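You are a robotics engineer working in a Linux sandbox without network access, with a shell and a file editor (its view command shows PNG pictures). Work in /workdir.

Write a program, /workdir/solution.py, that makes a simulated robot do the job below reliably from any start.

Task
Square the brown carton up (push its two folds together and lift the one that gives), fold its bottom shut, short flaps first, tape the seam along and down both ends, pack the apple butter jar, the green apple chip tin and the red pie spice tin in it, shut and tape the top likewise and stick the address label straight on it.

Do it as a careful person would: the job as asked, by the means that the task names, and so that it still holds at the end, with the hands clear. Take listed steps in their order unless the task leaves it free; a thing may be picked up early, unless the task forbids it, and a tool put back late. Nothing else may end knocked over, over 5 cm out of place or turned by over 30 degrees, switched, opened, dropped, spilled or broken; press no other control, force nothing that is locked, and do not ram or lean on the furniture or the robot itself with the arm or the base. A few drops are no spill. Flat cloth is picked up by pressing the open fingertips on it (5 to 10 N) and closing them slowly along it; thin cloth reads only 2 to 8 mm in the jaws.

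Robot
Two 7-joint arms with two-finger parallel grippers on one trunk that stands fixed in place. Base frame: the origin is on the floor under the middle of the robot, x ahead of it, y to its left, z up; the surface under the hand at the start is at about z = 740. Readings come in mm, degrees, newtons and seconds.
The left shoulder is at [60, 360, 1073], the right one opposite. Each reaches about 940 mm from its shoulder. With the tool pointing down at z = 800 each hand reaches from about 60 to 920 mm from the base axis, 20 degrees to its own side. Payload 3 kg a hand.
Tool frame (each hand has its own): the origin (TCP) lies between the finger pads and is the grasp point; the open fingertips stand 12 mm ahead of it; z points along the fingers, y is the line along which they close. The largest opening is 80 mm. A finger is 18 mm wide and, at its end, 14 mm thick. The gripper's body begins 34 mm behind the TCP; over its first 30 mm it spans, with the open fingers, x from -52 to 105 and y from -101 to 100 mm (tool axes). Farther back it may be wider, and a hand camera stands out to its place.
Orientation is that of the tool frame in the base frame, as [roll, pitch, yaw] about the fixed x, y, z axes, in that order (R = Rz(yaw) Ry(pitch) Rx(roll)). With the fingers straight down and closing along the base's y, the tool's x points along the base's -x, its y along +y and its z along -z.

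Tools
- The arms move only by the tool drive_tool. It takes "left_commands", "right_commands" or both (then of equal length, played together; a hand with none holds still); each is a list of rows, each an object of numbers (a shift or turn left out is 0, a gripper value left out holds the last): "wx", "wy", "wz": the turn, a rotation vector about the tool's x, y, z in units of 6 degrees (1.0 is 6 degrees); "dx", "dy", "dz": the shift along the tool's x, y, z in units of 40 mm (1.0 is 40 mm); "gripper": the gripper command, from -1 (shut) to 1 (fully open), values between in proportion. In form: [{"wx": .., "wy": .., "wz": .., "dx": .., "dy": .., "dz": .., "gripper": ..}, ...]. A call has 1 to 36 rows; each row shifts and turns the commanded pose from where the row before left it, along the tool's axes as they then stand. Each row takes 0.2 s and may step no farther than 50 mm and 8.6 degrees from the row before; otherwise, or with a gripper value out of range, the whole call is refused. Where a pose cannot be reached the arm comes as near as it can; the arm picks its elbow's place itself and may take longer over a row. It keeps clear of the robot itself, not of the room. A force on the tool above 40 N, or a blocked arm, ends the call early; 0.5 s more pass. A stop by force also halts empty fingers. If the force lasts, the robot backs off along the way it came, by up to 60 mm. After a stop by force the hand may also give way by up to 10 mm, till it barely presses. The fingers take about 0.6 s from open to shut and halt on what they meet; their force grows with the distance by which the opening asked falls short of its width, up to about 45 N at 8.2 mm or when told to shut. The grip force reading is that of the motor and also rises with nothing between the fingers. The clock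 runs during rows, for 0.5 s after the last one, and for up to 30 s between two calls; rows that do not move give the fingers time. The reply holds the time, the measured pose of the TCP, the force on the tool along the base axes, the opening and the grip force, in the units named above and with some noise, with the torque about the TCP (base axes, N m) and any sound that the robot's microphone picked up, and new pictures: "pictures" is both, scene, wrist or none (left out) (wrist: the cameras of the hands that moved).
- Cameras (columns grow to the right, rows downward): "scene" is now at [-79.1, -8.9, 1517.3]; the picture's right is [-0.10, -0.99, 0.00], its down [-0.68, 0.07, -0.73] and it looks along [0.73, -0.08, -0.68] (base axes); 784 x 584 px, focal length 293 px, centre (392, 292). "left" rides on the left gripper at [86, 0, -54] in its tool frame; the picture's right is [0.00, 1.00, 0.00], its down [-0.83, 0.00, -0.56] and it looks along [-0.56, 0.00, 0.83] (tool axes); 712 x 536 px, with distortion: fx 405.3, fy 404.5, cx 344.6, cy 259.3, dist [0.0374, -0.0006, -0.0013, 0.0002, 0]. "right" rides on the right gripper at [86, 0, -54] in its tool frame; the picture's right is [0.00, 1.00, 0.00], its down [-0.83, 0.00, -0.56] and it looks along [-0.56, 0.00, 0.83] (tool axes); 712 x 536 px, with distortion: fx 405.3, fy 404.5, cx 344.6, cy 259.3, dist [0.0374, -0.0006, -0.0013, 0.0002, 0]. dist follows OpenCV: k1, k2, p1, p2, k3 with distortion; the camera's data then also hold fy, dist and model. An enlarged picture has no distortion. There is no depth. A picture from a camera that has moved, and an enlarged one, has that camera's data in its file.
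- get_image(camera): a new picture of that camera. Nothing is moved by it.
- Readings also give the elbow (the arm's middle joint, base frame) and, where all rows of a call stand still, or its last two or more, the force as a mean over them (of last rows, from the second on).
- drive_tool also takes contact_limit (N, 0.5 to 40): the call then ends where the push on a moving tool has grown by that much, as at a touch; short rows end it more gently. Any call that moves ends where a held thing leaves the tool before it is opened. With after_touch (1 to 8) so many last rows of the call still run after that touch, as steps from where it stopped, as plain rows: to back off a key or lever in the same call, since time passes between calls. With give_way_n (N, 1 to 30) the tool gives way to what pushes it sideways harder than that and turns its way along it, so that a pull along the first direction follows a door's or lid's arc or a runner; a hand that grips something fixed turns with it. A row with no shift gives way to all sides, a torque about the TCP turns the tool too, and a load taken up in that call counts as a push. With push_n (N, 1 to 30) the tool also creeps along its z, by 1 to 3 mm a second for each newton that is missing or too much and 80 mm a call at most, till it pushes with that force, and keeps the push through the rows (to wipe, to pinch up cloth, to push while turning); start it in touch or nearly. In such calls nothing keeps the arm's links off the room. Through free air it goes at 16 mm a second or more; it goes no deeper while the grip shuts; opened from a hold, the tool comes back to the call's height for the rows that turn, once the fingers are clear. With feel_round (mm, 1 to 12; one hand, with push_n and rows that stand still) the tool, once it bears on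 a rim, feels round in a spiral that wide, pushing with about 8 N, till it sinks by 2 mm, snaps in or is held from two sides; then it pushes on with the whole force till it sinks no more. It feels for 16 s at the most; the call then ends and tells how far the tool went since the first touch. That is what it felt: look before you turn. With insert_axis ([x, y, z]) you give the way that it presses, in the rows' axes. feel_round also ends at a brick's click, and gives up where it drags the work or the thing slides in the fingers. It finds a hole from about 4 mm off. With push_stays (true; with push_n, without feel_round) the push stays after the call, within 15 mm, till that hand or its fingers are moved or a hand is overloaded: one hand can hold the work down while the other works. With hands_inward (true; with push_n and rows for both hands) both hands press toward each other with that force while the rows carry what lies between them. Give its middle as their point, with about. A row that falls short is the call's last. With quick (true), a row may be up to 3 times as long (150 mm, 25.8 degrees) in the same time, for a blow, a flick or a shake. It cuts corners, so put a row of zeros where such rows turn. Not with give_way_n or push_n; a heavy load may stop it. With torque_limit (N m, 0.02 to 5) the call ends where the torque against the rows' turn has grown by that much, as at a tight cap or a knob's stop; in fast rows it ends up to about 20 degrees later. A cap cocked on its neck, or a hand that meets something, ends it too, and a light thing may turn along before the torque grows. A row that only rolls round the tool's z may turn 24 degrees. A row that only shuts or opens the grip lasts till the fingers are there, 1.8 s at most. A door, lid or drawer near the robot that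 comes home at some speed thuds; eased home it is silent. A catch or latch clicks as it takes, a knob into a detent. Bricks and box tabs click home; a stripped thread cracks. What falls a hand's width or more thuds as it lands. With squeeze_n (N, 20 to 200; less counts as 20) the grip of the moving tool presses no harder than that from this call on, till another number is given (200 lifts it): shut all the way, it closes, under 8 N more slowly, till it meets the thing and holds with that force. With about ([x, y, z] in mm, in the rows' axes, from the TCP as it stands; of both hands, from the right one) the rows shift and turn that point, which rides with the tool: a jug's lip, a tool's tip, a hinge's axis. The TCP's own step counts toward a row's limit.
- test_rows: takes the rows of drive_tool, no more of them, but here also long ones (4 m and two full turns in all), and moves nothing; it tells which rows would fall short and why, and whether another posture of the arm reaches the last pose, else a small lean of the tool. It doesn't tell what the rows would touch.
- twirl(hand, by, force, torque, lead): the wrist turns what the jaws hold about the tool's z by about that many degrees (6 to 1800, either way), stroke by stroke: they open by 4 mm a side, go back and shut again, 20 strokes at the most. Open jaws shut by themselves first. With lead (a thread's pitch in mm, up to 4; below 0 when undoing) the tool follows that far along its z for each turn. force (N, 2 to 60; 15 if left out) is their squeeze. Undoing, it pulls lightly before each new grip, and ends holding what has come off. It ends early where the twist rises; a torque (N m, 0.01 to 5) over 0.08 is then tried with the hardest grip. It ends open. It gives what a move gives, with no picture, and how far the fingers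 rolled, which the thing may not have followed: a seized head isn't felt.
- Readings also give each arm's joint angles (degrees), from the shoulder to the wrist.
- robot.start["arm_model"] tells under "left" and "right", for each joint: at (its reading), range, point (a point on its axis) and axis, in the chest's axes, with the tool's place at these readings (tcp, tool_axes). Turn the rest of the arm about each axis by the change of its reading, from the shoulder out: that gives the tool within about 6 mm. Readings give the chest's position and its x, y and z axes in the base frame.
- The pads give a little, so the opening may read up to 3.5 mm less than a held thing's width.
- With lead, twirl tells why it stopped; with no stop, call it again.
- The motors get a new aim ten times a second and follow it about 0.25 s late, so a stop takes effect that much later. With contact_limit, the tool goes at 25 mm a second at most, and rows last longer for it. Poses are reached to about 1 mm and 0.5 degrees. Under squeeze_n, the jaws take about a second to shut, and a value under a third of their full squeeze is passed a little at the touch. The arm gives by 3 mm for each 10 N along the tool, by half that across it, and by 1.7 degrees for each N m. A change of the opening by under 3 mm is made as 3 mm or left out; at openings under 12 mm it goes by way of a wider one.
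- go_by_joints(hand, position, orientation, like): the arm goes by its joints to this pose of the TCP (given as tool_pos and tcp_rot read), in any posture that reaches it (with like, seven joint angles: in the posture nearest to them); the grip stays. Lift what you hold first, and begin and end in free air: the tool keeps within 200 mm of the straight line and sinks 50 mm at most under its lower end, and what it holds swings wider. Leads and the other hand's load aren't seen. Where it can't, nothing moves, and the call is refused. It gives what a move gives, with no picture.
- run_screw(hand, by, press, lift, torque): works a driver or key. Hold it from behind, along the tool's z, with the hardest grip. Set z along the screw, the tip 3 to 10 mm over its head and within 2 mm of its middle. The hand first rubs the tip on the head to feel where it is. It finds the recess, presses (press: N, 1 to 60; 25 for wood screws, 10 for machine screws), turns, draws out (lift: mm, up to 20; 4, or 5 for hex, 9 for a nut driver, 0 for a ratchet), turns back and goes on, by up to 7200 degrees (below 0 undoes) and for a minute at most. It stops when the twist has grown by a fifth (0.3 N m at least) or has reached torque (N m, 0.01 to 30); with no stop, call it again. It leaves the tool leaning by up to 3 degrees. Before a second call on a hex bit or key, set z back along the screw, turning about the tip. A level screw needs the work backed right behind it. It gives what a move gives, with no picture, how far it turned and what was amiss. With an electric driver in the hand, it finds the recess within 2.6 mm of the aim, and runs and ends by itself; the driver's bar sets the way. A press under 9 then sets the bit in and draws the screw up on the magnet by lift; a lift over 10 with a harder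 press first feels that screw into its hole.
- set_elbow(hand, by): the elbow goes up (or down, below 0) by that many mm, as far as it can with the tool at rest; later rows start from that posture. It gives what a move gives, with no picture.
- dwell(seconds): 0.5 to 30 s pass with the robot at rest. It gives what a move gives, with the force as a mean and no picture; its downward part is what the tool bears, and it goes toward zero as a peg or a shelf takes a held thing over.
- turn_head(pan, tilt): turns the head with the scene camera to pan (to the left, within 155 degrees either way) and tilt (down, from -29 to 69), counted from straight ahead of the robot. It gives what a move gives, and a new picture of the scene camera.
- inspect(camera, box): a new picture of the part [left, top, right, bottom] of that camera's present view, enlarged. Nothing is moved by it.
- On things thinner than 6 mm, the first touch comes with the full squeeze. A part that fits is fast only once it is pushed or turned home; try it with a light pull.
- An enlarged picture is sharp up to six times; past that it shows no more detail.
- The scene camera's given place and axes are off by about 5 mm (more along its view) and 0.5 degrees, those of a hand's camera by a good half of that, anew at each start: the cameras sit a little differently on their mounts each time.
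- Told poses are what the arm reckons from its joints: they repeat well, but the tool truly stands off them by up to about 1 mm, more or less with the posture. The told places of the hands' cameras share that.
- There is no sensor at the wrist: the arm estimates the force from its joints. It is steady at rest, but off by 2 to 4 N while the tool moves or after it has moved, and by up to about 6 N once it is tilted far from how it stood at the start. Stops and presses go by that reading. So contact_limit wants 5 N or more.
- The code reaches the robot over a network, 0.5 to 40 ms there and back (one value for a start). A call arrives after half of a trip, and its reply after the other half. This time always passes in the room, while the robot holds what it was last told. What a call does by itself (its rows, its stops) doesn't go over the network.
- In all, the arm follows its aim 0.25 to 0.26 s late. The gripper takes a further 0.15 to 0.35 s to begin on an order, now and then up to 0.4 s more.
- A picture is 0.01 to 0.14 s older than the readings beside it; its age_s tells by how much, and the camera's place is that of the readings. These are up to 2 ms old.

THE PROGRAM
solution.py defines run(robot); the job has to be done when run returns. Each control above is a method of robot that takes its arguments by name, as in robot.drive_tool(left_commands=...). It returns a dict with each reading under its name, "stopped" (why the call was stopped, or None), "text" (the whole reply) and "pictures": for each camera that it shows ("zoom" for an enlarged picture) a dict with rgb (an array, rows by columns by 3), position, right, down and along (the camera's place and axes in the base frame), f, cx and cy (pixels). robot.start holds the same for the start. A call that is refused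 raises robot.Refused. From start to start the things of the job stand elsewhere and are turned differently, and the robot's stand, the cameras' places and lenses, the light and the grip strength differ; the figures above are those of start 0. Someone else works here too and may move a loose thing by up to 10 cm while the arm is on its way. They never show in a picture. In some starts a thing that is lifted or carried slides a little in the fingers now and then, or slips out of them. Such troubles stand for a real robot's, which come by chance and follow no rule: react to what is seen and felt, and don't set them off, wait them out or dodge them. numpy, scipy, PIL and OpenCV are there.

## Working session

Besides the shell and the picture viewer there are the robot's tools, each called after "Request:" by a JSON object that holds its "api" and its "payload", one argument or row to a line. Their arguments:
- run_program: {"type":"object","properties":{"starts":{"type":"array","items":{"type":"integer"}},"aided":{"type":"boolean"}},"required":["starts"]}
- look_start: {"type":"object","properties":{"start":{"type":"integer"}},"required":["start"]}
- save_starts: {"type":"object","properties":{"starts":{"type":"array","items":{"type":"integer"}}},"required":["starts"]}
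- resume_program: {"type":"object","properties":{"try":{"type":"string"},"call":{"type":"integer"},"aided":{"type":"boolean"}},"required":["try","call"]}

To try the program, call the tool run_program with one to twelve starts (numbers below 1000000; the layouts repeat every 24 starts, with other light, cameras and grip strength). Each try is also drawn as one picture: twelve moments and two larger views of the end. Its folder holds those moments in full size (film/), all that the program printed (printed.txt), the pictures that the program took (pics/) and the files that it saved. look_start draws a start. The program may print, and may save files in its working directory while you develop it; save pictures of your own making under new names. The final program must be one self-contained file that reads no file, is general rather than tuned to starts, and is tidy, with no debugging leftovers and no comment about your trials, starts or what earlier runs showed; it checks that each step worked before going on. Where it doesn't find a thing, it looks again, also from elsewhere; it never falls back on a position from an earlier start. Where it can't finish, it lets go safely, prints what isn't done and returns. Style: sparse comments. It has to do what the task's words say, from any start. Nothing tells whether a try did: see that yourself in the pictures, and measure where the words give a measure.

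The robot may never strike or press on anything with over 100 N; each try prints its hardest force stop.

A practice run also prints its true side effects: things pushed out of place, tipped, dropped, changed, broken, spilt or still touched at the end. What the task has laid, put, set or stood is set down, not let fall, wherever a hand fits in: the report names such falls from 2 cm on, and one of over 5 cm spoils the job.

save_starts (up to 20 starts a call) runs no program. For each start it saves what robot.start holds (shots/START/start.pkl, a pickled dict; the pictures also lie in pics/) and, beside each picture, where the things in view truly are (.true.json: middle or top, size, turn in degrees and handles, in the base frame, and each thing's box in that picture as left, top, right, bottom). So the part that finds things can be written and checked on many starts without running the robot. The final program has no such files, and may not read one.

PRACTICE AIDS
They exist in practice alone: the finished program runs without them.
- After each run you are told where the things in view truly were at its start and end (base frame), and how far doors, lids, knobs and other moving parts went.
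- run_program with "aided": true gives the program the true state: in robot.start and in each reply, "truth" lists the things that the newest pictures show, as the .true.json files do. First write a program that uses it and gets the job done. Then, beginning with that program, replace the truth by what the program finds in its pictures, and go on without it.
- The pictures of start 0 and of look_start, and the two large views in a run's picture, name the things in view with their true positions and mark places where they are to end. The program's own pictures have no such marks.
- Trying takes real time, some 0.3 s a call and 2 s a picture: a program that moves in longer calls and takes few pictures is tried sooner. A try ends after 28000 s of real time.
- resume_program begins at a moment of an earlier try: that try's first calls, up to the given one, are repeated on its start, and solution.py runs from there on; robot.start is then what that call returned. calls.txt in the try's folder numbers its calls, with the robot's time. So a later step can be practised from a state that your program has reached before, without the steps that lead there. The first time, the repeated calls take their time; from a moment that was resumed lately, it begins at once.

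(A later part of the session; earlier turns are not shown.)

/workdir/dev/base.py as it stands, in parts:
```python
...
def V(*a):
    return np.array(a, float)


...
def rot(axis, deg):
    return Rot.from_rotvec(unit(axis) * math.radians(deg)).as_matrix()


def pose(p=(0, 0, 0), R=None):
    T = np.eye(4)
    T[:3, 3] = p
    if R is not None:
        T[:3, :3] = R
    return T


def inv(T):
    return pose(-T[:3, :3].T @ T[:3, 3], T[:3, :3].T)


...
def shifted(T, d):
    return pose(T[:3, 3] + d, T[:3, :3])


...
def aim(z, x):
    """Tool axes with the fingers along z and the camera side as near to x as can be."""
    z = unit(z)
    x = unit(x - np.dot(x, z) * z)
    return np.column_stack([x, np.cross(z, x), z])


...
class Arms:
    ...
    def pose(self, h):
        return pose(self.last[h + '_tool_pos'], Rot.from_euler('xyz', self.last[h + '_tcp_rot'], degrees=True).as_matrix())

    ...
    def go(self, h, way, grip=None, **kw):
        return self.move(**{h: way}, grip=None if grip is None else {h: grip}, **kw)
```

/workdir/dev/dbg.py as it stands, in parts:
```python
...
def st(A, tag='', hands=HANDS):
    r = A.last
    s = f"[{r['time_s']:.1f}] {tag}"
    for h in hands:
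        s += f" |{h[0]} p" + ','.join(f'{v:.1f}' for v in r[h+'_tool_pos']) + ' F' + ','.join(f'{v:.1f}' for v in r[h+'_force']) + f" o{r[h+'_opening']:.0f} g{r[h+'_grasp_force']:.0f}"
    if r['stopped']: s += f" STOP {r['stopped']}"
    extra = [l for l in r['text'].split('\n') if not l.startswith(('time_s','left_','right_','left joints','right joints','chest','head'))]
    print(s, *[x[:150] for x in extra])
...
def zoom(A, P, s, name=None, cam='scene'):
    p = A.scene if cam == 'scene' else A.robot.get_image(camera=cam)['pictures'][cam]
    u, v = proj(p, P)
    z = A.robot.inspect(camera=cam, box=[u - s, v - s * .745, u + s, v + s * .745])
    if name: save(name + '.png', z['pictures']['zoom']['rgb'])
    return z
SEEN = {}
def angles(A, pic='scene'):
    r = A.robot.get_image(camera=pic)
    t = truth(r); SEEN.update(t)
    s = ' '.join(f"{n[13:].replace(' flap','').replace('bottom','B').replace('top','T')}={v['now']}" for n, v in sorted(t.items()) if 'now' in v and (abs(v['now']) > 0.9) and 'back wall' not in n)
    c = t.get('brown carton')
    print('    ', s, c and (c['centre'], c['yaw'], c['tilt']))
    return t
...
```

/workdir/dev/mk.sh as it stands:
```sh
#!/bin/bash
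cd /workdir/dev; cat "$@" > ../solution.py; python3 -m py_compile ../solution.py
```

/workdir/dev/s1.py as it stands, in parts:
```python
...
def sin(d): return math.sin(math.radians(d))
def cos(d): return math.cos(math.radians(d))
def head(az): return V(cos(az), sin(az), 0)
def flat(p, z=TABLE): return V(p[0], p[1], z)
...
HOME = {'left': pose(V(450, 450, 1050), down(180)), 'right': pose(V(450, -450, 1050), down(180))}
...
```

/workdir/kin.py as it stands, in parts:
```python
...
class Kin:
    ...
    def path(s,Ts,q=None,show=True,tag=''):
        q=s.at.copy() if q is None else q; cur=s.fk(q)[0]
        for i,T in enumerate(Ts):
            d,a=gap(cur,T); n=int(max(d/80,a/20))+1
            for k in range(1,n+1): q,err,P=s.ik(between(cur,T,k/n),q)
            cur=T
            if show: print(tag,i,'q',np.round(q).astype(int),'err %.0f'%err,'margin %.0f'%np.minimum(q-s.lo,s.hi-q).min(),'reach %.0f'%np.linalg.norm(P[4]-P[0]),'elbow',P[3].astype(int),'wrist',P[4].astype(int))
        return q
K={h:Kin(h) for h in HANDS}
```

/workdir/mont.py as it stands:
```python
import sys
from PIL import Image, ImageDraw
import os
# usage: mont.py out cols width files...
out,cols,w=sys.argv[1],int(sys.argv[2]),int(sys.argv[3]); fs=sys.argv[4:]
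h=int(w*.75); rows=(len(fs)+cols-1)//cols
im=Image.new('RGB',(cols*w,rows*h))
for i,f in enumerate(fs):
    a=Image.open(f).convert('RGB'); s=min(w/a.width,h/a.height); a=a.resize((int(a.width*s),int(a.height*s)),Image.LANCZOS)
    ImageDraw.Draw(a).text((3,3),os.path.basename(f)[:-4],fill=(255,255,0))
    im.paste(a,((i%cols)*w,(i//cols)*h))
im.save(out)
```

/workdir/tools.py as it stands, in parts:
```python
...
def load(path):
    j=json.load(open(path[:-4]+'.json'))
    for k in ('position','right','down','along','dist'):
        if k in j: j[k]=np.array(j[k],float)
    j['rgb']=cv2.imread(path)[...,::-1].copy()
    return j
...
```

Request:
{"api": "resume_program", "payload": {
  "try": "022_start3",
  "call": 91,
  "aided": true
}}

```text
start 3: the program ran to its end; ended at 224 s after 33 calls; force stops 1, the hardest at 40 N; side effects: parcel back bottom is still touched; parcel front bottom is still touched; parcel gun is still touched; picture: runs/024_start3/film.png
truly, at the start (base frame, mm): brown carton middle [680.0, 110.0, 742.0], turned -90.0 degrees; apple butter jar middle [656.0, 328.0, 773.0], turned -22.0 degrees; brown carton inside top [635.0, 110.0, 813.0], turned -90.0 degrees; green apple chip tin middle [789.0, 412.0, 775.0], turned -95.0 degrees; red pie spice tin middle [800.0, 318.0, 767.0], turned -48.0 degrees; address label middle [600.0, -240.0, 815.0], turned -90.0 degrees; label feeder middle [626.0, -240.0, 777.0], turned -90.0 degrees; brown carton right bottom flap middle [598.0, -60.0, 744.0], turned to -0.0 degrees (shut 90.0, open 0.0); brown carton back bottom flap middle [594.0, -30.0, 751.0], turned to 0.0 degrees (shut 90.0, open 0.0); brown carton right wall middle [680.0, -60.0, 744.0], turned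 to 2.0 degrees (shut 90.0, open 0.0); brown carton back wall middle [680.0, -30.0, 751.0], turned to 178.0 degrees (shut 90.0, open 0.0); brown carton right top flap middle [762.0, -60.0, 744.0], turned to -0.0 degrees (shut 90.0, open 0.0); brown carton back top flap middle [766.0, -30.0, 751.0], turned to 0.0 degrees (shut 90.0, open 0.0); red tape gun middle [729.0, -376.0, 769.0], turned 10.0 degrees; brown carton front bottom flap middle [594.0, 110.0, 742.0], turned to 0.0 degrees (shut 90.0, open 0.0); brown carton left bottom flap middle [598.0, 140.0, 748.0], turned to 0.0 degrees (shut 90.0, open 0.0)
truly, at the end (base frame, mm): brown carton middle [584.0, 44.0, 861.0], turned -20.0 degrees; apple butter jar middle [700.0, 559.0, 773.0], turned -22.0 degrees; green apple chip tin middle [789.0, 412.0, 775.0], turned -95.0 degrees; red pie spice tin middle [800.0, 509.0, 767.0], turned -49.0 degrees; address label middle [600.0, -240.0, 815.0], turned -90.0 degrees; brown carton left bottom flap middle [547.0, 134.0, 909.0], turned to 89.3 degrees (shut 90.0, open 0.0); red tape gun middle [731.0, -375.0, 886.0], turned 10.0 degrees; brown carton left wall middle [514.0, 147.0, 861.0], turned to 89.9 degrees (shut 90.0, open 0.0); brown carton back bottom flap middle [622.0, 145.0, 915.0], turned to 85.3 degrees (shut 90.0, open 0.0); brown carton front bottom flap middle [596.0, 77.0, 915.0], turned to 85.3 degrees (shut 90.0, open 0.0); brown carton back wall middle [634.0, 178.0, 861.0], turned to 90.1 degrees (shut 90.0, open 0.0); brown carton left top flap middle [514.0, 147.0, 779.0], turned to 0.0 degrees (shut 90.0, open 0.0); brown carton front top flap middle [584.0, 44.0, 775.0], turned to 1.1 degrees (shut 90.0, open 0.0); brown carton back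 top flap middle [634.0, 178.0, 775.0], turned to 0.1 degrees (shut 90.0, open 0.0); label feeder middle [626.0, -240.0, 777.0], turned -90.0 degrees
truly, parts that move: brown carton right bottom flap turns from 90 (shut) to 0 (open) degrees: -0 at the start, -0 to 92.2 on the way, 89.4 at the end; brown carton back bottom flap turns from 90 (shut) to 0 (open) degrees: 0 at the start, -1.4 to 90 on the way, 85.3 at the end; brown carton right wall turns from 90 (shut) to 0 (open) degrees: 2 at the start, 2 to 89.9 on the way, 89.9 at the end; brown carton back wall turns from 90 (shut) to 0 (open) degrees: 178 at the start, 90.1 to 178 on the way, 90.1 at the end; brown carton right top flap turns from 90 (shut) to 0 (open) degrees: -0 at the start, -0 to -0 on the way, -0 at the end; brown carton back top flap turns from 90 (shut) to 0 (open) degrees: 0 at the start, -0.4 to 4.4 on the way, 0.1 at the end; brown carton front bottom flap turns from 90 (shut) to 0 (open) degrees: 0 at the start, 0 to 90 on the way, 85.3 at the end; brown carton left bottom flap turns from 90 (shut) to 0 (open) degrees: 0 at the start, 0 to 91.4 on the way, 89.3 at the end
wall=87.5 ([580.0, 47.0, 861.0], -21.0, 90)
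     back T=4.4 front B=28.6 left B=87.9 left wall=87.4 right B=79.3 right wall=87.4 ([581.0, 50.0, 861.0], -21.0, 90)
[188.7] r90 |l p450.2,449.2,1049.9 F-1.0,0.0,1.5 o80 g0 |r p604.2,102.0,931.5 F1.0,-0.3,3.8 o0 g22
     back B=-1.4 back T=1.4 front B=87.3 front T=1.9 left B=89.6 left wall=87.2 right B=89.4 ([580.0, 48.0, 861.0], -20.0, 90)
     back B=-1.4 back T=1.2 front B=42.2 left B=88.4 left wall=87.3 right B=83.2 ([580.0, 49.0, 861.0], -20.0, 90)
[205.7] l90 |l p612.4,125.7,927.9 F0.0,1.7,6.3 o0 g23 |r p449.1,-449.7,1050.1 F1.5,-2.1,1.1 o0 g22
     back B=90.0 front B=35.2 left B=89.7 left wall=89.9 ([585.0, 45.0, 861.0], -20.0, 90)
     back B=43.4 front B=35.2 left B=86.0 left wall=89.9 right B=86.1 right wall=89.9 ([584.0, 44.0, 861.0], -20.0, 90)
[608.7 111.6 740. ] -20.0
[214.7] flat |l p539.9,137.7,929.1 F-2.0,1.0,13.4 o69 g0
     back B=86.1 front B=86.1 left B=89.4 left wall=89.9 ([584.0, 44.0, 861.0], -20.0, 90)
[215.8] flat |l p539.9,137.7,926.8 F-3.3,1.3,14.7 o69 g0
     back B=89.6 front B=89.6 front T=1.0 left B=89.6 left wall=89.9 ([584.0, 44.0, 861.0], -20.0, 90)
     back B=89.6 front B=89.6 front T=1.0 left B=89.6 left wall=89.9 ([584.0, 44.0, 861.0], -20.0, 90)
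{'name': 'red tape gun', 'centre': [729.0, -376.0, 769.0], 'size': [307.0, 125.0, 58.0], 'yaw': 10.0, 'tilt': 0, 'foot_top_z': [740.0, 798.0], 'handles': [[640.0, -409.0, 769.0]]}
   !! stopped: stopped in row 6 (right hand): the force on the tool passed its limit at 40 N (the readings are from after the stop); the commanded pose is now the measured one
[220.3] at gun |r p690.7,-400.5,772.1 F0.8,-2.8,2.6 o50 g0 STOP stopped in row 6 (right hand): the force on the tool passed its limit at 40 N (the readings are from after the stop); the commanded pose is now the measured one stops so far: 1, the hardest at 40 N stopped in row 6 (right hand): the force on the tool passed its limit at 40 N (the readings are from after the stop); the commanded pose is now the me
[221.8] gripped |r p690.3,-400.2,773.2 F1.1,-2.1,1.1 o22 g29 stops so far: 1, the hardest at 40 N
[224.4] lifted |r p692.3,-399.3,889.6 F-0.4,-2.8,-3.0 o22 g30 stops so far: 1, the hardest at 40 N
     back B=85.3 front B=85.3 front T=1.1 left B=89.3 left wall=89.9 ([584.0, 44.0, 861.0], -20.0, 90)
{'name': 'red tape gun', 'centre': [731.0, -375.0, 886.0], 'size': [307.0, 125.0, 58.0], 'yaw': 10.0, 'tilt': 0, 'foot_top_z': [856.0, 915.0], 'handles': [[642.0, -408.0, 885.0]]}
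```

```bash
cd /workdir; python3 mont.py v/m.png 2 700 runs/024_start3/q2.png runs/024_start3/q3.png; tail -12 runs/024_start3/calls.txt
```

```text
113 214.7 s drive_tool
114 214.7 s get_image
115 215.8 s drive_tool
116 215.8 s get_image
117 215.8 s inspect
118 215.8 s get_image
119 218.5 s drive_tool
120 220.3 s drive_tool
121 221.8 s drive_tool
122 224.4 s drive_tool
123 224.4 s get_image
124 224.4 s get_image
```

View /workdir/v/m.png

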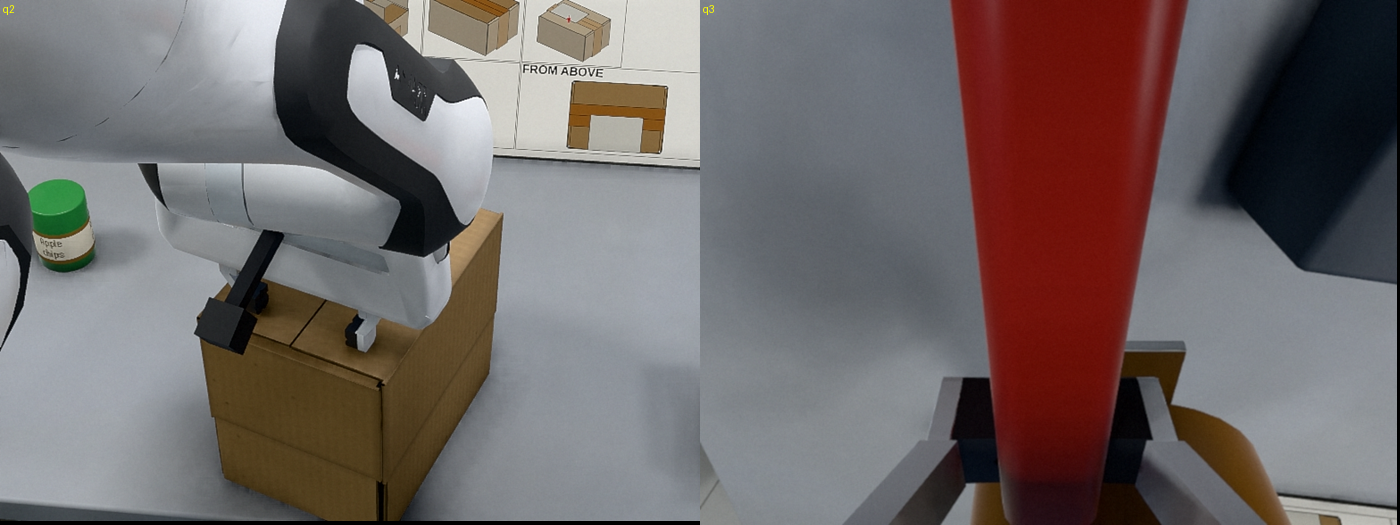

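```bash
cd /workdir; cat tools.py | head -60; python3 - <<'E'
import json,glob,numpy as np
for s in range(24):
    T={}
    for f in glob.glob(f'shots/{s}/**/*.true.json',recursive=True):
        for t in json.load(open(f))['things']: T[t['name']]=t
    g=T.get('red tape gun'); fd=T.get('label feeder'); lb=T.get('address label'); c=T.get('brown carton')
    out=f"{s:2d} "
    out+=f"gun {g and (g['centre'][:2],g['yaw'])} fd {fd and (fd['centre'][:2],fd['yaw'])} lb {lb and lb['centre'][:2]} c {c and (c['centre'][:2],c['yaw'])}"
    if g and fd:
        a=np.radians(g['yaw']); d=np.array(fd['centre'][:2])-g['centre'][:2]
        out+=f" fd_in_gun ({d@[np.cos(a),np.sin(a)]:.0f},{d@[-np.sin(a),np.cos(a)]:.0f})"
    print(out.replace('.0',''))
E
```

```text
import json, numpy as np, cv2, glob, os
def load(path):
    j=json.load(open(path[:-4]+'.json'))
    for k in ('position','right','down','along','dist'):
        if k in j: j[k]=np.array(j[k],float)
    j['rgb']=cv2.imread(path)[...,::-1].copy()
    return j
def project(p,P):
    d=np.asarray(P,float)-p['position']; z=d@p['along']; x=d@p['right']/z; y=d@p['down']/z
    if 'dist' in p:
        k1,k2,p1,p2,k3=p['dist']; r2=x*x+y*y; s=1+k1*r2+k2*r2*r2+k3*r2**3
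        x,y=x*s+2*p1*x*y+p2*(r2+2*x*x), y*s+p1*(r2+2*y*y)+2*p2*x*y
    return np.stack([p['cx']+p['f']*x,p['cy']+p.get('fy',p['f'])*y],-1)
def ray(p,uv):
    uv=np.asarray(uv,float)
    x=(uv[...,0]-p['cx'])/p['f']; y=(uv[...,1]-p['cy'])/p.get('fy',p['f'])
    if 'dist' in p:
        k1,k2,p1,p2,k3=p['dist']; x0,y0=x,y
        for _ in range(6):
            r2=x*x+y*y; s=1+k1*r2+k2*r2*r2+k3*r2**3
            x,y=(x0-2*p1*x*y-p2*(r2+2*x*x))/s,(y0-p1*(r2+2*y*y)-2*p2*x*y)/s
    return x[...,None]*p['right']+y[...,None]*p['down']+p['along']
def onz(p,uv,z):
    d=ray(p,uv); return p['position']+d*((z-p['position'][2])/d[...,2])[...,None]
def tri(obs):
    A=np.zeros((3,3)); b=np.zeros(3)
    for p,uv in obs:
        d=ray(p,uv); d/=np.linalg.norm(d); M=np.eye(3)-np.outer(d,d); A+=M; b+=M@p['position']
    P=np.linalg.solve(A,b)
    return P,[np.linalg.norm(project(p,P)-uv) for p,uv in obs]
def ortho(p,O,u,v,ur,vr,s,grid=10):
    U,Vv=np.meshgrid(np.arange(ur[0],ur[1],1/s),np.arange(vr[1],vr[0],-1/s))
    P=np.asarray(O,float)+U[...,None]*np.asarray(u)+Vv[...,None]*np.asarray(v)
    m=project(p,P).astype(np.float32)
    im=cv2.remap(p['rgb'],m[...,0],m[...,1],cv2.INTER_CUBIC).copy()
    if grid:
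        o=im.copy()
        for a in range(int(np.ceil(ur[0]/grid))*grid,ur[1],grid):
            x=int((a-ur[0])*s); cv2.line(o,(x,0),(x,im.shape[0]),(0,255,255),1)
            if a%(2*grid)==0: cv2.putText(im,str(a),(x+1,10),0,.35,(255,255,0)); cv2.putText(o,str(a),(x+1,10),0,.35,(255,255,0))
        for a in range(int(np.ceil(vr[0]/grid))*grid,vr[1],grid):
            y=int((vr[1]-a)*s); cv2.line(o,(0,y),(im.shape[1],y),(0,255,255),1)
            if a%(2*grid)==0: cv2.putText(im,str(a),(1,y-1),0,.35,(255,255,0)); cv2.putText(o,str(a),(1,y-1),0,.35,(255,255,0))
        im=cv2.addWeighted(im,.78,o,.22,0)
    return im
def save(n,im): cv2.imwrite(n,np.ascontiguousarray(im[...,::-1]))
 0 gun None fd ([650, -362], -71) lb [626, -371] c ([646, -33], -85)
 1 gun None fd ([676, -390], -90) lb [650, -390] c ([730, -40], -90)
 2 gun None fd ([698, -269], -77) lb [673, -275] c ([658, 51], -65)
 3 gun ([729, -376], 10) fd ([626, -240], -90) lb [600, -240] c ([680, 110], -90) fd_in_gun (-78,152)
 4 gun None fd ([672, -314], -94) lb [646, -312] c ([699, -10], -98)
 5 gun None fd ([626, -240], -90) lb [600, -240] c None
 6 gun ([722, -434], -12) fd ([566, -266], -107) lb [542, -258] c ([648, 80], -72) fd_in_gun (-188,132)
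 7 gun None fd ([605, -166], -86) lb [579, -167] c ([697, 163], -79)
 8 gun None fd ([730, -290], -91) lb [704, -290] c ([676, 35], -95)
 9 gun ([539, -530], 4) fd ([355, -338], -113) lb [331, -328] c ([608, 5], -96) fd_in_gun (-170,204)
10 gun None fd ([713, -274], -108) lb [689, -266] c ([628, 76], -72)
11 gun ([724, -464], 13) fd ([619, -271], -93) lb [593, -270] c ([587, 50], -84) fd_in_gun (-59,212)
12 gun None fd ([644, -362], -117) lb [621, -350] c ([638, -40], -92)
13 gun None fd ([652, -307], -109) lb [627, -298] c ([658, 21], -103)
14 gun None fd ([567, -217], -95) lb [541, -214] c ([629, 117], -88)
15 gun None fd ([618, -381], -98) lb [592, -377] c ([666, -47], -100)
16 gun None fd ([725, -251], -91) lb [699, -251] c ([711, 101], -84)
17 gun ([713, -513], 7) fd ([600, -328], -79) lb [574, -333] c ([636, -3], -76) fd_in_gun (-90,197)
18 gun None fd ([592, -325], -101) lb [566, -320] c ([653, 60], -101)
19 gun ([702, -503], -11) fd ([698, -326], -75) lb [673, -333] c ([669, -2], -99) fd_in_gun (-38,173)
20 gun ([777, -448], -3) fd ([799, -274], -71) lb [774, -282] c ([708, 52], -86) fd_in_gun (13,175)
21 gun None fd ([729, -266], -115) lb [706, -255] c ([723, 56], -106)
22 gun None fd ([746, -194], -84) lb [720, -196] c ([587, 181], -88)
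23 gun None fd ([658, -300], -89) lb [632, -300] c ([709, 43], -78)
```

```bash
cd /workdir; cat kin.py
```

```text
import sys, pickle
sys.path.insert(0,'/workdir/dev')
from base import *
M=pickle.load(open('/workdir/shots/0/start.pkl','rb'))['arm_model']
def rod(a,t):
    K=np.array([[0,-a[2],a[1]],[a[2],0,-a[0]],[-a[1],a[0],0]]); return np.eye(3)+math.sin(t)*K+(1-math.cos(t))*K@K
class Kin:
    def __init__(s,h):
        m=M[h]; s.at=V(*m['at']); s.lo,s.hi=np.array(m['range']).T; s.p=np.array(m['point'])+V(0,0,1073); s.a=[unit(a) for a in m['axis']]
        R=np.array(m['tool_axes']).T; s.T=pose(V(*m['tcp'])+V(0,0,1073),Rot.from_matrix(R).as_matrix())
    def fk(s,q):
        R=np.eye(3); t=np.zeros(3); P=[];Ax=[]
        for i in range(7):
            P.append(R@s.p[i]+t); Ax.append(R@s.a[i])
            Ri=rod(s.a[i],math.radians(q[i]-s.at[i])); t=R@(s.p[i]-Ri@s.p[i])+t; R=R@Ri
        return pose(t,R)@s.T,np.array(P),np.array(Ax)
    def ik(s,T,q0,n=80,margin=4):
        q=np.array(q0,float); mid=(s.lo+s.hi)/2; half=(s.hi-s.lo)/2
        for k in range(n):
            F,P,Ax=s.fk(q); e=np.r_[T[:3,3]-F[:3,3],300*Rot.from_matrix(T[:3,:3]@F[:3,:3].T).as_rotvec()]
            if np.linalg.norm(e)<.3 and k>8: break
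            J=np.vstack([np.cross(Ax,F[:3,3]-P).T,300*Ax.T])*math.pi/180
            x=(q-mid)/half; W=np.diag(1/(1+30*x**10))
            Jp=W@J.T@np.linalg.inv(J@W@J.T+.02*np.eye(6))
            dq=Jp@e+(np.eye(7)-Jp@J)@(-4*x**5*(k<n-15))
            dq*=min(1,15/np.abs(dq).max()); q=np.clip(q+dq,s.lo+margin,s.hi-margin)
        F,P,_=s.fk(q)
        d,a=gap(F,T)
        return q,d+5*a,P
    def path(s,Ts,q=None,show=True,tag=''):
        q=s.at.copy() if q is None else q; cur=s.fk(q)[0]
        for i,T in enumerate(Ts):
            d,a=gap(cur,T); n=int(max(d/80,a/20))+1
            for k in range(1,n+1): q,err,P=s.ik(between(cur,T,k/n),q)
            cur=T
            if show: print(tag,i,'q',np.round(q).astype(int),'err %.0f'%err,'margin %.0f'%np.minimum(q-s.lo,s.hi-q).min(),'reach %.0f'%np.linalg.norm(P[4]-P[0]),'elbow',P[3].astype(int),'wrist',P[4].astype(int))
        return q
K={h:Kin(h) for h in HANDS}
```

```bash
cd /workdir; cat > dev/s3.py <<'E'

ROLLER = V(141.5, -50.5, -1)
def gun_at(c, az, a, z, lean):
    s = head(az)
    u, v = -cos(lean) * Z - sin(lean) * s, cos(lean) * s - sin(lean) * Z
    R = np.column_stack([u, v, np.cross(u, v)])
    return pose(flat(c, z) + a * s - R @ ROLLER, R)
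E
python3 - <<'E'
import sys; sys.path.insert(0,'dev')
from kin import *
exec(open('dev/s1.py').read()); exec(open('dev/s3.py').read())
for cam in (-X,X):
  GR=pose(V(-40,-17,4),aim(-Z,cam))
  for c,az in ((V(609,112,0),-20),(V(655,119,0),-20),(V(655,119,0),-35)):
    G0=pose(V(729,-376,890),rot(Z,10))
    Ts=[HOME['right'],G0@GR]+[gun_at(c,az,a,z,l)@GR for a,z,l in ((150,960,15),(116,870,15),(104,927,15),(0,927,15),(-104,927,15),(-116,915,-40),(-116,860,-70),(-130,860,-30))]
    print(cam,c,az); K['right'].path(Ts)
E
```

```text
[-1. -0. -0.] [609. 112.   0.] -20
 0 q [ -4 -25  -9 147  -5  57  -9] err 0 margin 27 reach 363 elbow [   1 -369 1394] wrist [ 363 -435 1256]
 1 q [  2  27  -6 108   4  45 -16] err 0 margin 66 reach 547 elbow [ 277 -360 1316] wrist [ 605 -390 1100]
 2 q [ 6 44 21 71 97 47 73] err 0 margin 46 reach 667 elbow [ 330 -300 1245] wrist [ 681 -139 1172]
 3 q [  3  47  27  80 103  47  59] err 0 margin 52 reach 644 elbow [ 339 -310 1235] wrist [ 662 -132 1099]
 4 q [  1  41  29  82 102  44  63] err 0 margin 56 reach 637 elbow [ 320 -314 1264] wrist [ 647 -127 1152]
 5 q [ -4  31  39 101 115  41  49] err 0 margin 49 reach 576 elbow [ 279 -324 1312] wrist [ 564  -97 1166]
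 6 q [-11  23  52 114 129  40  37] err 0 margin 35 reach 524 elbow [ 241 -328 1342] wrist [ 482  -67 1175]
 7 q [-13  14  67 129 157  44 -37] err 0 margin 7 reach 452 elbow [ 182 -309 1371] wrist [ 337  -14 1163]
 8 q [ -17   69   74  130  158   45 -122] err 0 margin 6 reach 450 elbow [ 372 -375 1166] wrist [ 343  -16 1007]
 9 q [-17  31  71 128 154  43 -41] err 0 margin 10 reach 459 elbow [ 262 -341 1328] wrist [ 372  -27 1120]
[-1. -0. -0.] [655. 119.   0.] -20
 0 q [ -4 -25  -9 147  -5  57  -9] err 0 margin 27 reach 363 elbow [   1 -369 1394] wrist [ 363 -435 1256]
 1 q [  2  27  -6 108   4  45 -16] err 0 margin 66 reach 547 elbow [ 277 -360 1316] wrist [ 605 -390 1100]
 2 q [10 57 20 50 88 46 84] err 0 margin 35 reach 704 elbow [ 357 -278 1180] wrist [ 720 -130 1157]
 3 q [ 6 57 26 64 95 45 68] err 0 margin 42 reach 683 elbow [ 359 -292 1185] wrist [ 700 -122 1089]
 4 q [ 5 50 28 67 94 43 71] err 0 margin 48 reach 675 elbow [ 345 -297 1219] wrist [ 686 -117 1143]
 5 q [ -2  38  38  90 107  38  54] err 0 margin 57 reach 615 elbow [ 308 -316 1280] wrist [ 604  -88 1161]
 6 q [ -8  31  50 104 122  36  40] err 0 margin 42 reach 563 elbow [ 275 -327 1315] wrist [ 524  -59 1173]
 7 q [ -6  20  58 122 151  41 -35] err 0 margin 13 reach 486 elbow [ 213 -305 1356] wrist [ 381   -6 1163]
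 8 q [ -15   63   71  124  154   42 -112] err 0 margin 10 reach 479 elbow [ 363 -358 1192] wrist [ 378   -6 1019]
 9 q [-18  42  71 120 149  35 -45] err 0 margin 15 reach 499 elbow [ 304 -355 1289] wrist [ 424  -22 1118]
[-1. -0. -0.] [655. 119.   0.] -35
 0 q [ -4 -25  -9 147  -5  57  -9] err 0 margin 27 reach 363 elbow [   1 -369 1394] wrist [ 363 -435 1256]
 1 q [  2  27  -6 108   4  45 -16] err 0 margin 66 reach 547 elbow [ 277 -360 1316] wrist [ 605 -390 1100]
 2 q [  2  41  26  76 111  34  61] err 0 margin 53 reach 655 elbow [ 321 -314 1263] wrist [ 669 -149 1187]
 3 q [ -3  46  34  82 118  35  44] err 0 margin 46 reach 638 elbow [ 337 -329 1241] wrist [ 658 -141 1113]
 4 q [ -5  41  38  83 117  31  48] err 0 margin 47 reach 635 elbow [ 321 -332 1266] wrist [ 644 -132 1167]
 5 q [-12  39  52  94 134  27  27] err 0 margin 30 reach 599 elbow [ 305 -344 1288] wrist [ 583  -90 1179]
 6 q [  2  27  41 104 152  34  21] err 0 margin 12 reach 562 elbow [ 255 -299 1327] wrist [ 505  -35 1181]
 7 q [ -17   95   92  113  160   40 -135] err 123 margin 4 reach 528 elbow [ 385 -375 1047] wrist [ 432   13 1066]
 8 q [ -10   95   80  112  160   48 -151] err 38 margin 4 reach 533 elbow [ 382 -335 1031] wrist [380  52 971]
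 9 q [ -18   87   85  112  160   39 -110] err 80 margin 4 reach 533 elbow [ 385 -380 1084] wrist [ 446    5 1046]
[1. 0. 0.] [609. 112.   0.] -20
 0 q [ -4 -25  -9 147  -5  57  -9] err 0 margin 27 reach 363 elbow [   1 -369 1394] wrist [ 363 -435 1256]
 1 q [ 59  91 -94 102  90  94 115] err 56 margin 4 reach 569 elbow [ 294 -133 1075] wrist [ 628 -339 1100]
 2 q [ -7  46  43  76  90  34 115] err 679 margin 4 reach 653 elbow [ 335 -336 1246] wrist [ 664 -133 1176]
 3 q [-15  57  57  83  90  28 115] err 597 margin 4 reach 634 elbow [ 357 -369 1208] wrist [ 648 -126 1106]
 4 q [-18  52  61  86  90  24 115] err 613 margin 4 reach 627 elbow [ 343 -374 1234] wrist [ 632 -119 1159]
 5 q [-19  90  96  70 160 -20 115] err 57 margin 4 reach 669 elbow [ 385 -386 1082] wrist [ 691 -143 1116]
 6 q [-28  84  91  96 160  -2 115] err 93 margin 4 reach 592 elbow [ 376 -434 1105] wrist [ 594 -108 1118]
 7 q [-27  45  84 126 160  33 110] err 4 margin 4 reach 468 elbow [ 302 -390 1289] wrist [ 382  -31 1152]
 8 q [-18  70  74 130 158  44  57] err 0 margin 6 reach 450 elbow [ 373 -376 1161] wrist [ 343  -17 1007]
 9 q [-27  66  83 124 160  29 101] err 0 margin 4 reach 478 elbow [ 358 -419 1192] wrist [ 418  -44 1091]
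[1. 0. 0.] [655. 119.   0.] -20
 0 q [ -4 -25  -9 147  -5  57  -9] err 0 margin 27 reach 363 elbow [   1 -369 1394] wrist [ 363 -435 1256]
 1 q [ 59  91 -94 102  90  94 115] err 56 margin 4 reach 569 elbow [ 294 -133 1075] wrist [ 628 -339 1100]
 2 q [  6  51  27  62  90  40 115] err 729 margin 4 reach 687 elbow [ 347 -294 1213] wrist [ 698 -126 1164]
 3 q [ -3  57  41  70  90  35 115] err 650 margin 4 reach 669 elbow [ 361 -320 1193] wrist [ 683 -118 1095]
 4 q [ -4  51  43  73  90  33 115] err 665 margin 4 reach 661 elbow [ 347 -324 1224] wrist [ 669 -112 1147]
 5 q [ -4  91 101  42 160 -29 115] err 43 margin 4 reach 713 elbow [ 381 -302 1081] wrist [ 736 -137 1111]
 6 q [-21  87  92  82 160  -9 115] err 80 margin 4 reach 637 elbow [ 383 -397 1094] wrist [ 640 -101 1117]
 7 q [-24  57  84 117 159  25 102] err 0 margin 5 reach 509 elbow [ 340 -397 1235] wrist [ 439  -28 1144]
 8 q [-15  65  71 123 154  41  66] err 0 margin 10 reach 481 elbow [ 367 -362 1183] wrist [ 381   -6 1017]
 9 q [-24  71  83 115 156  23 101] err 0 margin 8 reach 518 elbow [ 368 -410 1167] wrist [ 465  -37 1091]
[1. 0. 0.] [655. 119.   0.] -35
 0 q [ -4 -25  -9 147  -5  57  -9] err 0 margin 27 reach 363 elbow [   1 -369 1394] wrist [ 363 -435 1256]
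 1 q [ 59  91 -94 102  90  94 115] err 56 margin 4 reach 569 elbow [ 294 -133 1075] wrist [ 628 -339 1100]
 2 q [ -7  87  99  31 160 -28 115] err 53 margin 4 reach 719 elbow [ 382 -317 1099] wrist [ 765 -237 1136]
 3 q [ -5  95 106  31 159 -29 109] err 44 margin 4 reach 719 elbow [ 382 -308 1068] wrist [ 764 -217 1071]
 4 q [-11  90  98  43 160 -24 115] err 32 margin 4 reach 712 elbow [ 385 -340 1084] wrist [ 754 -209 1113]
 5 q [-24  84  89  79 160  -1 115] err 96 margin 4 reach 646 elbow [ 380 -415 1105] wrist [ 669 -149 1118]
 6 q [-26  79  87  97 160  16 115] err 111 margin 4 reach 591 elbow [ 375 -422 1126] wrist [ 583  -89 1115]
 7 q [-17  95  92 113 160  40  45] err 123 margin 4 reach 528 elbow [ 385 -375 1047] wrist [ 432   13 1066]
 8 q [-10  95  80 112 160  48  29] err 38 margin 4 reach 533 elbow [ 382 -335 1031] wrist [380  52 971]
 9 q [-18  86  85 112 160  39  70] err 80 margin 4 reach 532 elbow [ 385 -380 1085] wrist [ 446    5 1046]
```

```bash
cd /workdir; cat > dev/r.py <<'E'
def run(robot):
    A = Arms(robot)
    A.scene = robot.get_image(camera='scene')['pictures']['scene']
    c, az, H = V(608.7, 111.6, 740), -20, 913
    top = H + 1.75
    A.go('left', shifted(A.aimed['left'], -6 * Z), wait=2); st(A, 'press'); angles(A)
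    GR = pose(V(-41, -17, 3.6), aim(-Z, -X))
    def P(a, z, l=15): return gun_at(c, az, a, z, l) @ GR
    def gun(tag):
        st(A, tag); print('   tq', A.last['right_torque']); t = angles(A).get('red tape gun'); G = A.pose('right') @ inv(GR)
        print('   gun', t and t['centre'], 'expected', G[:3, 3])
    A.go('right', [shifted(A.aimed['right'], 200 * Z), P(150, 980)], step=30, turn=6, wait=2); gun('air')
    A.go('right', P(135, top - 45), step=20, wait=2); gun('beside'); zoom(A, flat(c, 950) + 100 * head(az), 70, 'q0')
    for a in (119, 116, 113, 110):
        A.go('right', P(a, top - 45), step=5, wait=2); st(A, f'a {a}')
    gun('wall')
    A.go('right', P(111, top - 20), step=6, wait=2); gun('up')
    A.go('right', [P(103.75 + 8 * cos(x), top + 10 * sin(x)) for x in (0, 30, 60, 90)], step=5, wait=2); gun('corner'); zoom(A, flat(c, 950) + 100 * head(az), 70, 'q1')
    A.go('right', P(70, top + 10), step=6, wait=2); gun('top')
    A.go('right', P(20, top + 10), step=6, wait=2); gun('top'); zoom(A, flat(c, 950) + 100 * head(az), 70, 'q2')
    print(sorted(SEEN))
E
cd dev && ./mk.sh base.py dbg.py s1.py s2.py s3.py r.py
```

```text
(no output)
```

Request:
{"api": "resume_program", "payload": {
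  "try": "024_start3",
  "call": 124,
  "aided": true
}}

```text
start 3: the program ran to its end; ended at 250 s after 23 calls; force stops 1, the hardest at 40 N; side effects: parcel back bottom is still touched; parcel front bottom is still touched; parcel gun is still touched; picture: runs/025_start3/film.png
truly, at the start (base frame, mm): brown carton middle [680.0, 110.0, 742.0], turned -90.0 degrees; apple butter jar middle [656.0, 328.0, 773.0], turned -22.0 degrees; brown carton inside top [635.0, 110.0, 813.0], turned -90.0 degrees; green apple chip tin middle [789.0, 412.0, 775.0], turned -95.0 degrees; red pie spice tin middle [800.0, 318.0, 767.0], turned -48.0 degrees; address label middle [600.0, -240.0, 815.0], turned -90.0 degrees; label feeder middle [626.0, -240.0, 777.0], turned -90.0 degrees; brown carton right bottom flap middle [598.0, -60.0, 744.0], turned to -0.0 degrees (shut 90.0, open 0.0); brown carton back bottom flap middle [594.0, -30.0, 751.0], turned to 0.0 degrees (shut 90.0, open 0.0); brown carton right wall middle [680.0, -60.0, 744.0], turned to 2.0 degrees (shut 90.0, open 0.0); brown carton back wall middle [680.0, -30.0, 751.0], turned to 178.0 degrees (shut 90.0, open 0.0); brown carton right top flap middle [762.0, -60.0, 744.0], turned to -0.0 degrees (shut 90.0, open 0.0); brown carton back top flap middle [766.0, -30.0, 751.0], turned to 0.0 degrees (shut 90.0, open 0.0); red tape gun middle [729.0, -376.0, 769.0], turned 10.0 degrees; brown carton front bottom flap middle [594.0, 110.0, 742.0], turned to 0.0 degrees (shut 90.0, open 0.0); brown carton left bottom flap middle [598.0, 140.0, 748.0], turned to 0.0 degrees (shut 90.0, open 0.0)
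truly, at the end (base frame, mm): brown carton middle [584.0, 44.0, 861.0], turned -20.0 degrees; apple butter jar middle [700.0, 559.0, 773.0], turned -22.0 degrees; green apple chip tin middle [789.0, 412.0, 775.0], turned -95.0 degrees; red pie spice tin middle [800.0, 509.0, 767.0], turned -49.0 degrees; address label middle [600.0, -240.0, 815.0], turned -90.0 degrees; brown carton left bottom flap middle [547.0, 134.0, 908.0], turned to 90.0 degrees (shut 90.0, open 0.0); brown carton left wall middle [514.0, 147.0, 861.0], turned to 90.0 degrees (shut 90.0, open 0.0); red tape gun middle [706.0, 76.0, 1047.0], turned 160.0 degrees; brown carton back bottom flap middle [622.0, 145.0, 912.0], turned to 90.3 degrees (shut 90.0, open 0.0); brown carton front bottom flap middle [597.0, 77.0, 912.0], turned to 90.3 degrees (shut 90.0, open 0.0); brown carton back wall middle [635.0, 179.0, 861.0], turned to 90.0 degrees (shut 90.0, open 0.0); brown carton left top flap middle [514.0, 147.0, 779.0], turned to 0.0 degrees (shut 90.0, open 0.0); brown carton front top flap middle [585.0, 44.0, 775.0], turned to 0.9 degrees (shut 90.0, open 0.0); brown carton back top flap middle [634.0, 178.0, 775.0], turned to 0.3 degrees (shut 90.0, open 0.0); label feeder middle [626.0, -240.0, 777.0], turned -90.0 degrees
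truly, parts that move: brown carton right bottom flap turns from 90 (shut) to 0 (open) degrees: -0 at the start, -0 to 92.2 on the way, 89.3 at the end; brown carton back bottom flap turns from 90 (shut) to 0 (open) degrees: 0 at the start, -1.4 to 90.3 on the way, 90.3 at the end; brown carton right wall turns from 90 (shut) to 0 (open) degrees: 2 at the start, 2 to 89.9 on the way, 89.9 at the end; brown carton back wall turns from 90 (shut) to 0 (open) degrees: 178 at the start, 90 to 178 on the way, 90 at the end; brown carton right top flap turns from 90 (shut) to 0 (open) degrees: -0 at the start, -0 to -0 on the way, -0 at the end; brown carton back top flap turns from 90 (shut) to 0 (open) degrees: 0 at the start, -0.4 to 2.5 on the way, 0.3 at the end; brown carton front bottom flap turns from 90 (shut) to 0 (open) degrees: 0 at the start, 0 to 90.3 on the way, 90.3 at the end; brown carton left bottom flap turns from 90 (shut) to 0 (open) degrees: 0 at the start, 0 to 91.4 on the way, 90 at the end
3 F0.9,-3.6,-5.0 o22 g29 stops so far: 1, the hardest at 40 N
[237.9] a 116 |l p540.8,137.5,926.5 F-5.3,1.7,18.1 o69 g0 |r p790.7,40.6,1036.5 F2.4,-2.4,-4.3 o22 g30 stops so far: 1, the hardest at 40 N
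[239.1] a 113 |l p540.7,137.5,926.4 F-5.5,1.5,18.2 o69 g0 |r p788.7,40.6,1036.0 F5.3,-2.4,-4.3 o22 g30 heard: rip stops so far: 1, the hardest at 40 N
[240.2] a 110 |l p540.8,137.5,926.4 F-5.4,1.8,18.1 o69 g0 |r p786.3,41.4,1036.3 F6.0,-3.1,-3.9 o22 g30 stops so far: 1, the hardest at 40 N
[240.2] wall |l p540.8,137.5,926.4 F-5.4,1.8,18.1 o69 g0 |r p786.3,41.4,1036.3 F6.0,-3.1,-3.9 o22 g30 stops so far: 1, the hardest at 40 N
   tq [-0.16, -0.31, 0.1]
     back B=90.3 front B=90.3 left B=90.0 left wall=89.9 ([584.0, 44.0, 861.0], -20.0, 90)
   gun [794.0, 43.0, 991.0] expected [793.7  42.3 992.4]
[242.1] up |l p540.8,137.5,926.4 F-5.5,1.7,18.2 o69 g0 |r p786.7,41.1,1061.4 F3.9,-4.6,-4.7 o22 g30 heard: rip stops so far: 1, the hardest at 40 N
   tq [-0.24, -0.1, 0.02]
     back B=90.3 front B=90.3 left B=90.0 left wall=89.9 ([584.0, 44.0, 861.0], -20.0, 90)
   gun [794.0, 43.0, 1016.0] expected [ 793.8   42.  1017.5]
[244.8] corner |l p540.8,137.5,926.4 F-5.0,1.6,18.0 o69 g0 |r p779.4,44.8,1093.0 F3.4,-3.4,0.1 o22 g30 heard: rip stops so far: 1, the hardest at 40 N
   tq [-0.15, 0.14, 0.13]
     back B=90.3 front B=90.3 left B=90.0 left wall=89.9 ([584.0, 44.0, 861.0], -20.0, 90)
   gun [786.0, 47.0, 1048.0] expected [ 786.1   46.1 1049. ]
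[247.0] top |l p540.8,137.5,926.4 F-4.6,1.4,17.6 o69 g0 |r p747.1,56.4,1093.2 F2.4,-1.9,2.8 o22 g30 heard: rip stops so far: 1, the hardest at 40 N
   tq [0.1, 0.67, 0.24]
     back B=90.3 front B=90.3 left B=90.0 left wall=89.9 ([584.0, 44.0, 861.0], -20.0, 90)
   gun [753.0, 59.0, 1048.0] expected [ 753.1   58.  1049.1]
[249.8] top |l p540.8,137.5,926.4 F-4.6,1.4,17.5 o69 g0 |r p700.1,73.8,1092.6 F2.4,-1.8,2.6 o22 g30 heard: rip, rip stops so far: 1, the hardest at 40 N
   tq [0.28, 0.84, 0.21]
     back B=90.3 front B=90.3 left B=90.0 left wall=90.0 ([584.0, 44.0, 861.0], -20.0, 90)
   gun [706.0, 76.0, 1047.0] expected [ 706.    75.4 1048.5]
['address label', 'apple butter jar', 'brown carton', 'brown carton back bottom flap', 'brown carton back top flap', 'brown carton back wall', 'brown carton front bottom flap', 'brown carton front top flap', 'brown carton left bottom flap', 'brown carton left top flap', 'brown carton left wall', 'green apple chip tin', 'label feeder', 'leaflet', 'red pie spice tin', 'red tape gun']
```

```bash
cd /workdir; head -16 runs/025_start3/printed.txt | cut -c1-200; python3 mont.py v/m.png 2 780 runs/025_start3/q{0,1,2}.png runs/025_start3/film/$(ls runs/025_start3/film | tail -1); tail -3 runs/025_start3/calls.txt
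```

```text
[225.6] press |l p540.5,137.4,926.5 F-6.0,1.6,18.2 o69 g0 |r p691.9,-398.9,889.7 F0.3,-2.9,-4.0 o22 g30 stops so far: 1, the hardest at 40 N
     back B=90.3 front B=90.3 front T=1.1 left B=90.0 left wall=89.9 ([584.0, 44.0, 861.0], -20.0, 90)
[232.9] air |l p540.7,137.5,926.5 F-4.9,1.2,17.8 o69 g0 |r p822.7,29.3,1145.8 F0.6,-2.3,-4.6 o22 g30 stops so far: 1, the hardest at 40 N
   tq [-0.07, 0.33, 0.17]
     back B=90.3 front B=90.3 left B=90.0 left wall=89.9 ([584.0, 44.0, 861.0], -20.0, 90)
   gun [829.0, 31.0, 1101.0] expected [ 829.4   30.7 1101.8]
[235.0] beside |l p540.7,137.5,926.5 F-5.2,1.7,18.0 o69 g0 |r p808.3,34.4,1036.0 F0.4,-0.7,-3.1 o22 g30 stops so far: 1, the hardest at 40 N
   tq [-0.13, 0.31, 0.2]
     back B=90.3 front B=90.3 left B=90.0 left wall=89.9 ([584.0, 44.0, 861.0], -20.0, 90)
   gun [815.0, 36.0, 991.0] expected [814.7  35.7 992. ]
[236.8] a 119 |l p540.7,137.6,926.5 F-5.2,1.7,18.1 o69 g0 |r p792.7,39.6,1036.3 F0.9,-3.6,-5.0 o22 g29 stops so far: 1, the hardest at 40 N
[237.9] a 116 |l p540.8,137.5,926.5 F-5.3,1.7,18.1 o69 g0 |r p790.7,40.6,1036.5 F2.4,-2.4,-4.3 o22 g30 stops so far: 1, the hardest at 40 N
[239.1] a 113 |l p540.7,137.5,926.4 F-5.5,1.5,18.2 o69 g0 |r p788.7,40.6,1036.0 F5.3,-2.4,-4.3 o22 g30 heard: rip stops so far: 1, the hardest at 40 N
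[240.2] a 110 |l p540.8,137.5,926.4 F-5.4,1.8,18.1 o69 g0 |r p786.3,41.4,1036.3 F6.0,-3.1,-3.9 o22 g30 stops so far: 1, the hardest at 40 N
[240.2] wall |l p540.8,137.5,926.4 F-5.4,1.8,18.1 o69 g0 |r p786.3,41.4,1036.3 F6.0,-3.1,-3.9 o22 g30 stops so far: 1, the hardest at 40 N
   tq [-0.16, -0.31, 0.1]
145 249.8 s drive_tool
146 249.8 s get_image
147 249.8 s inspect
```

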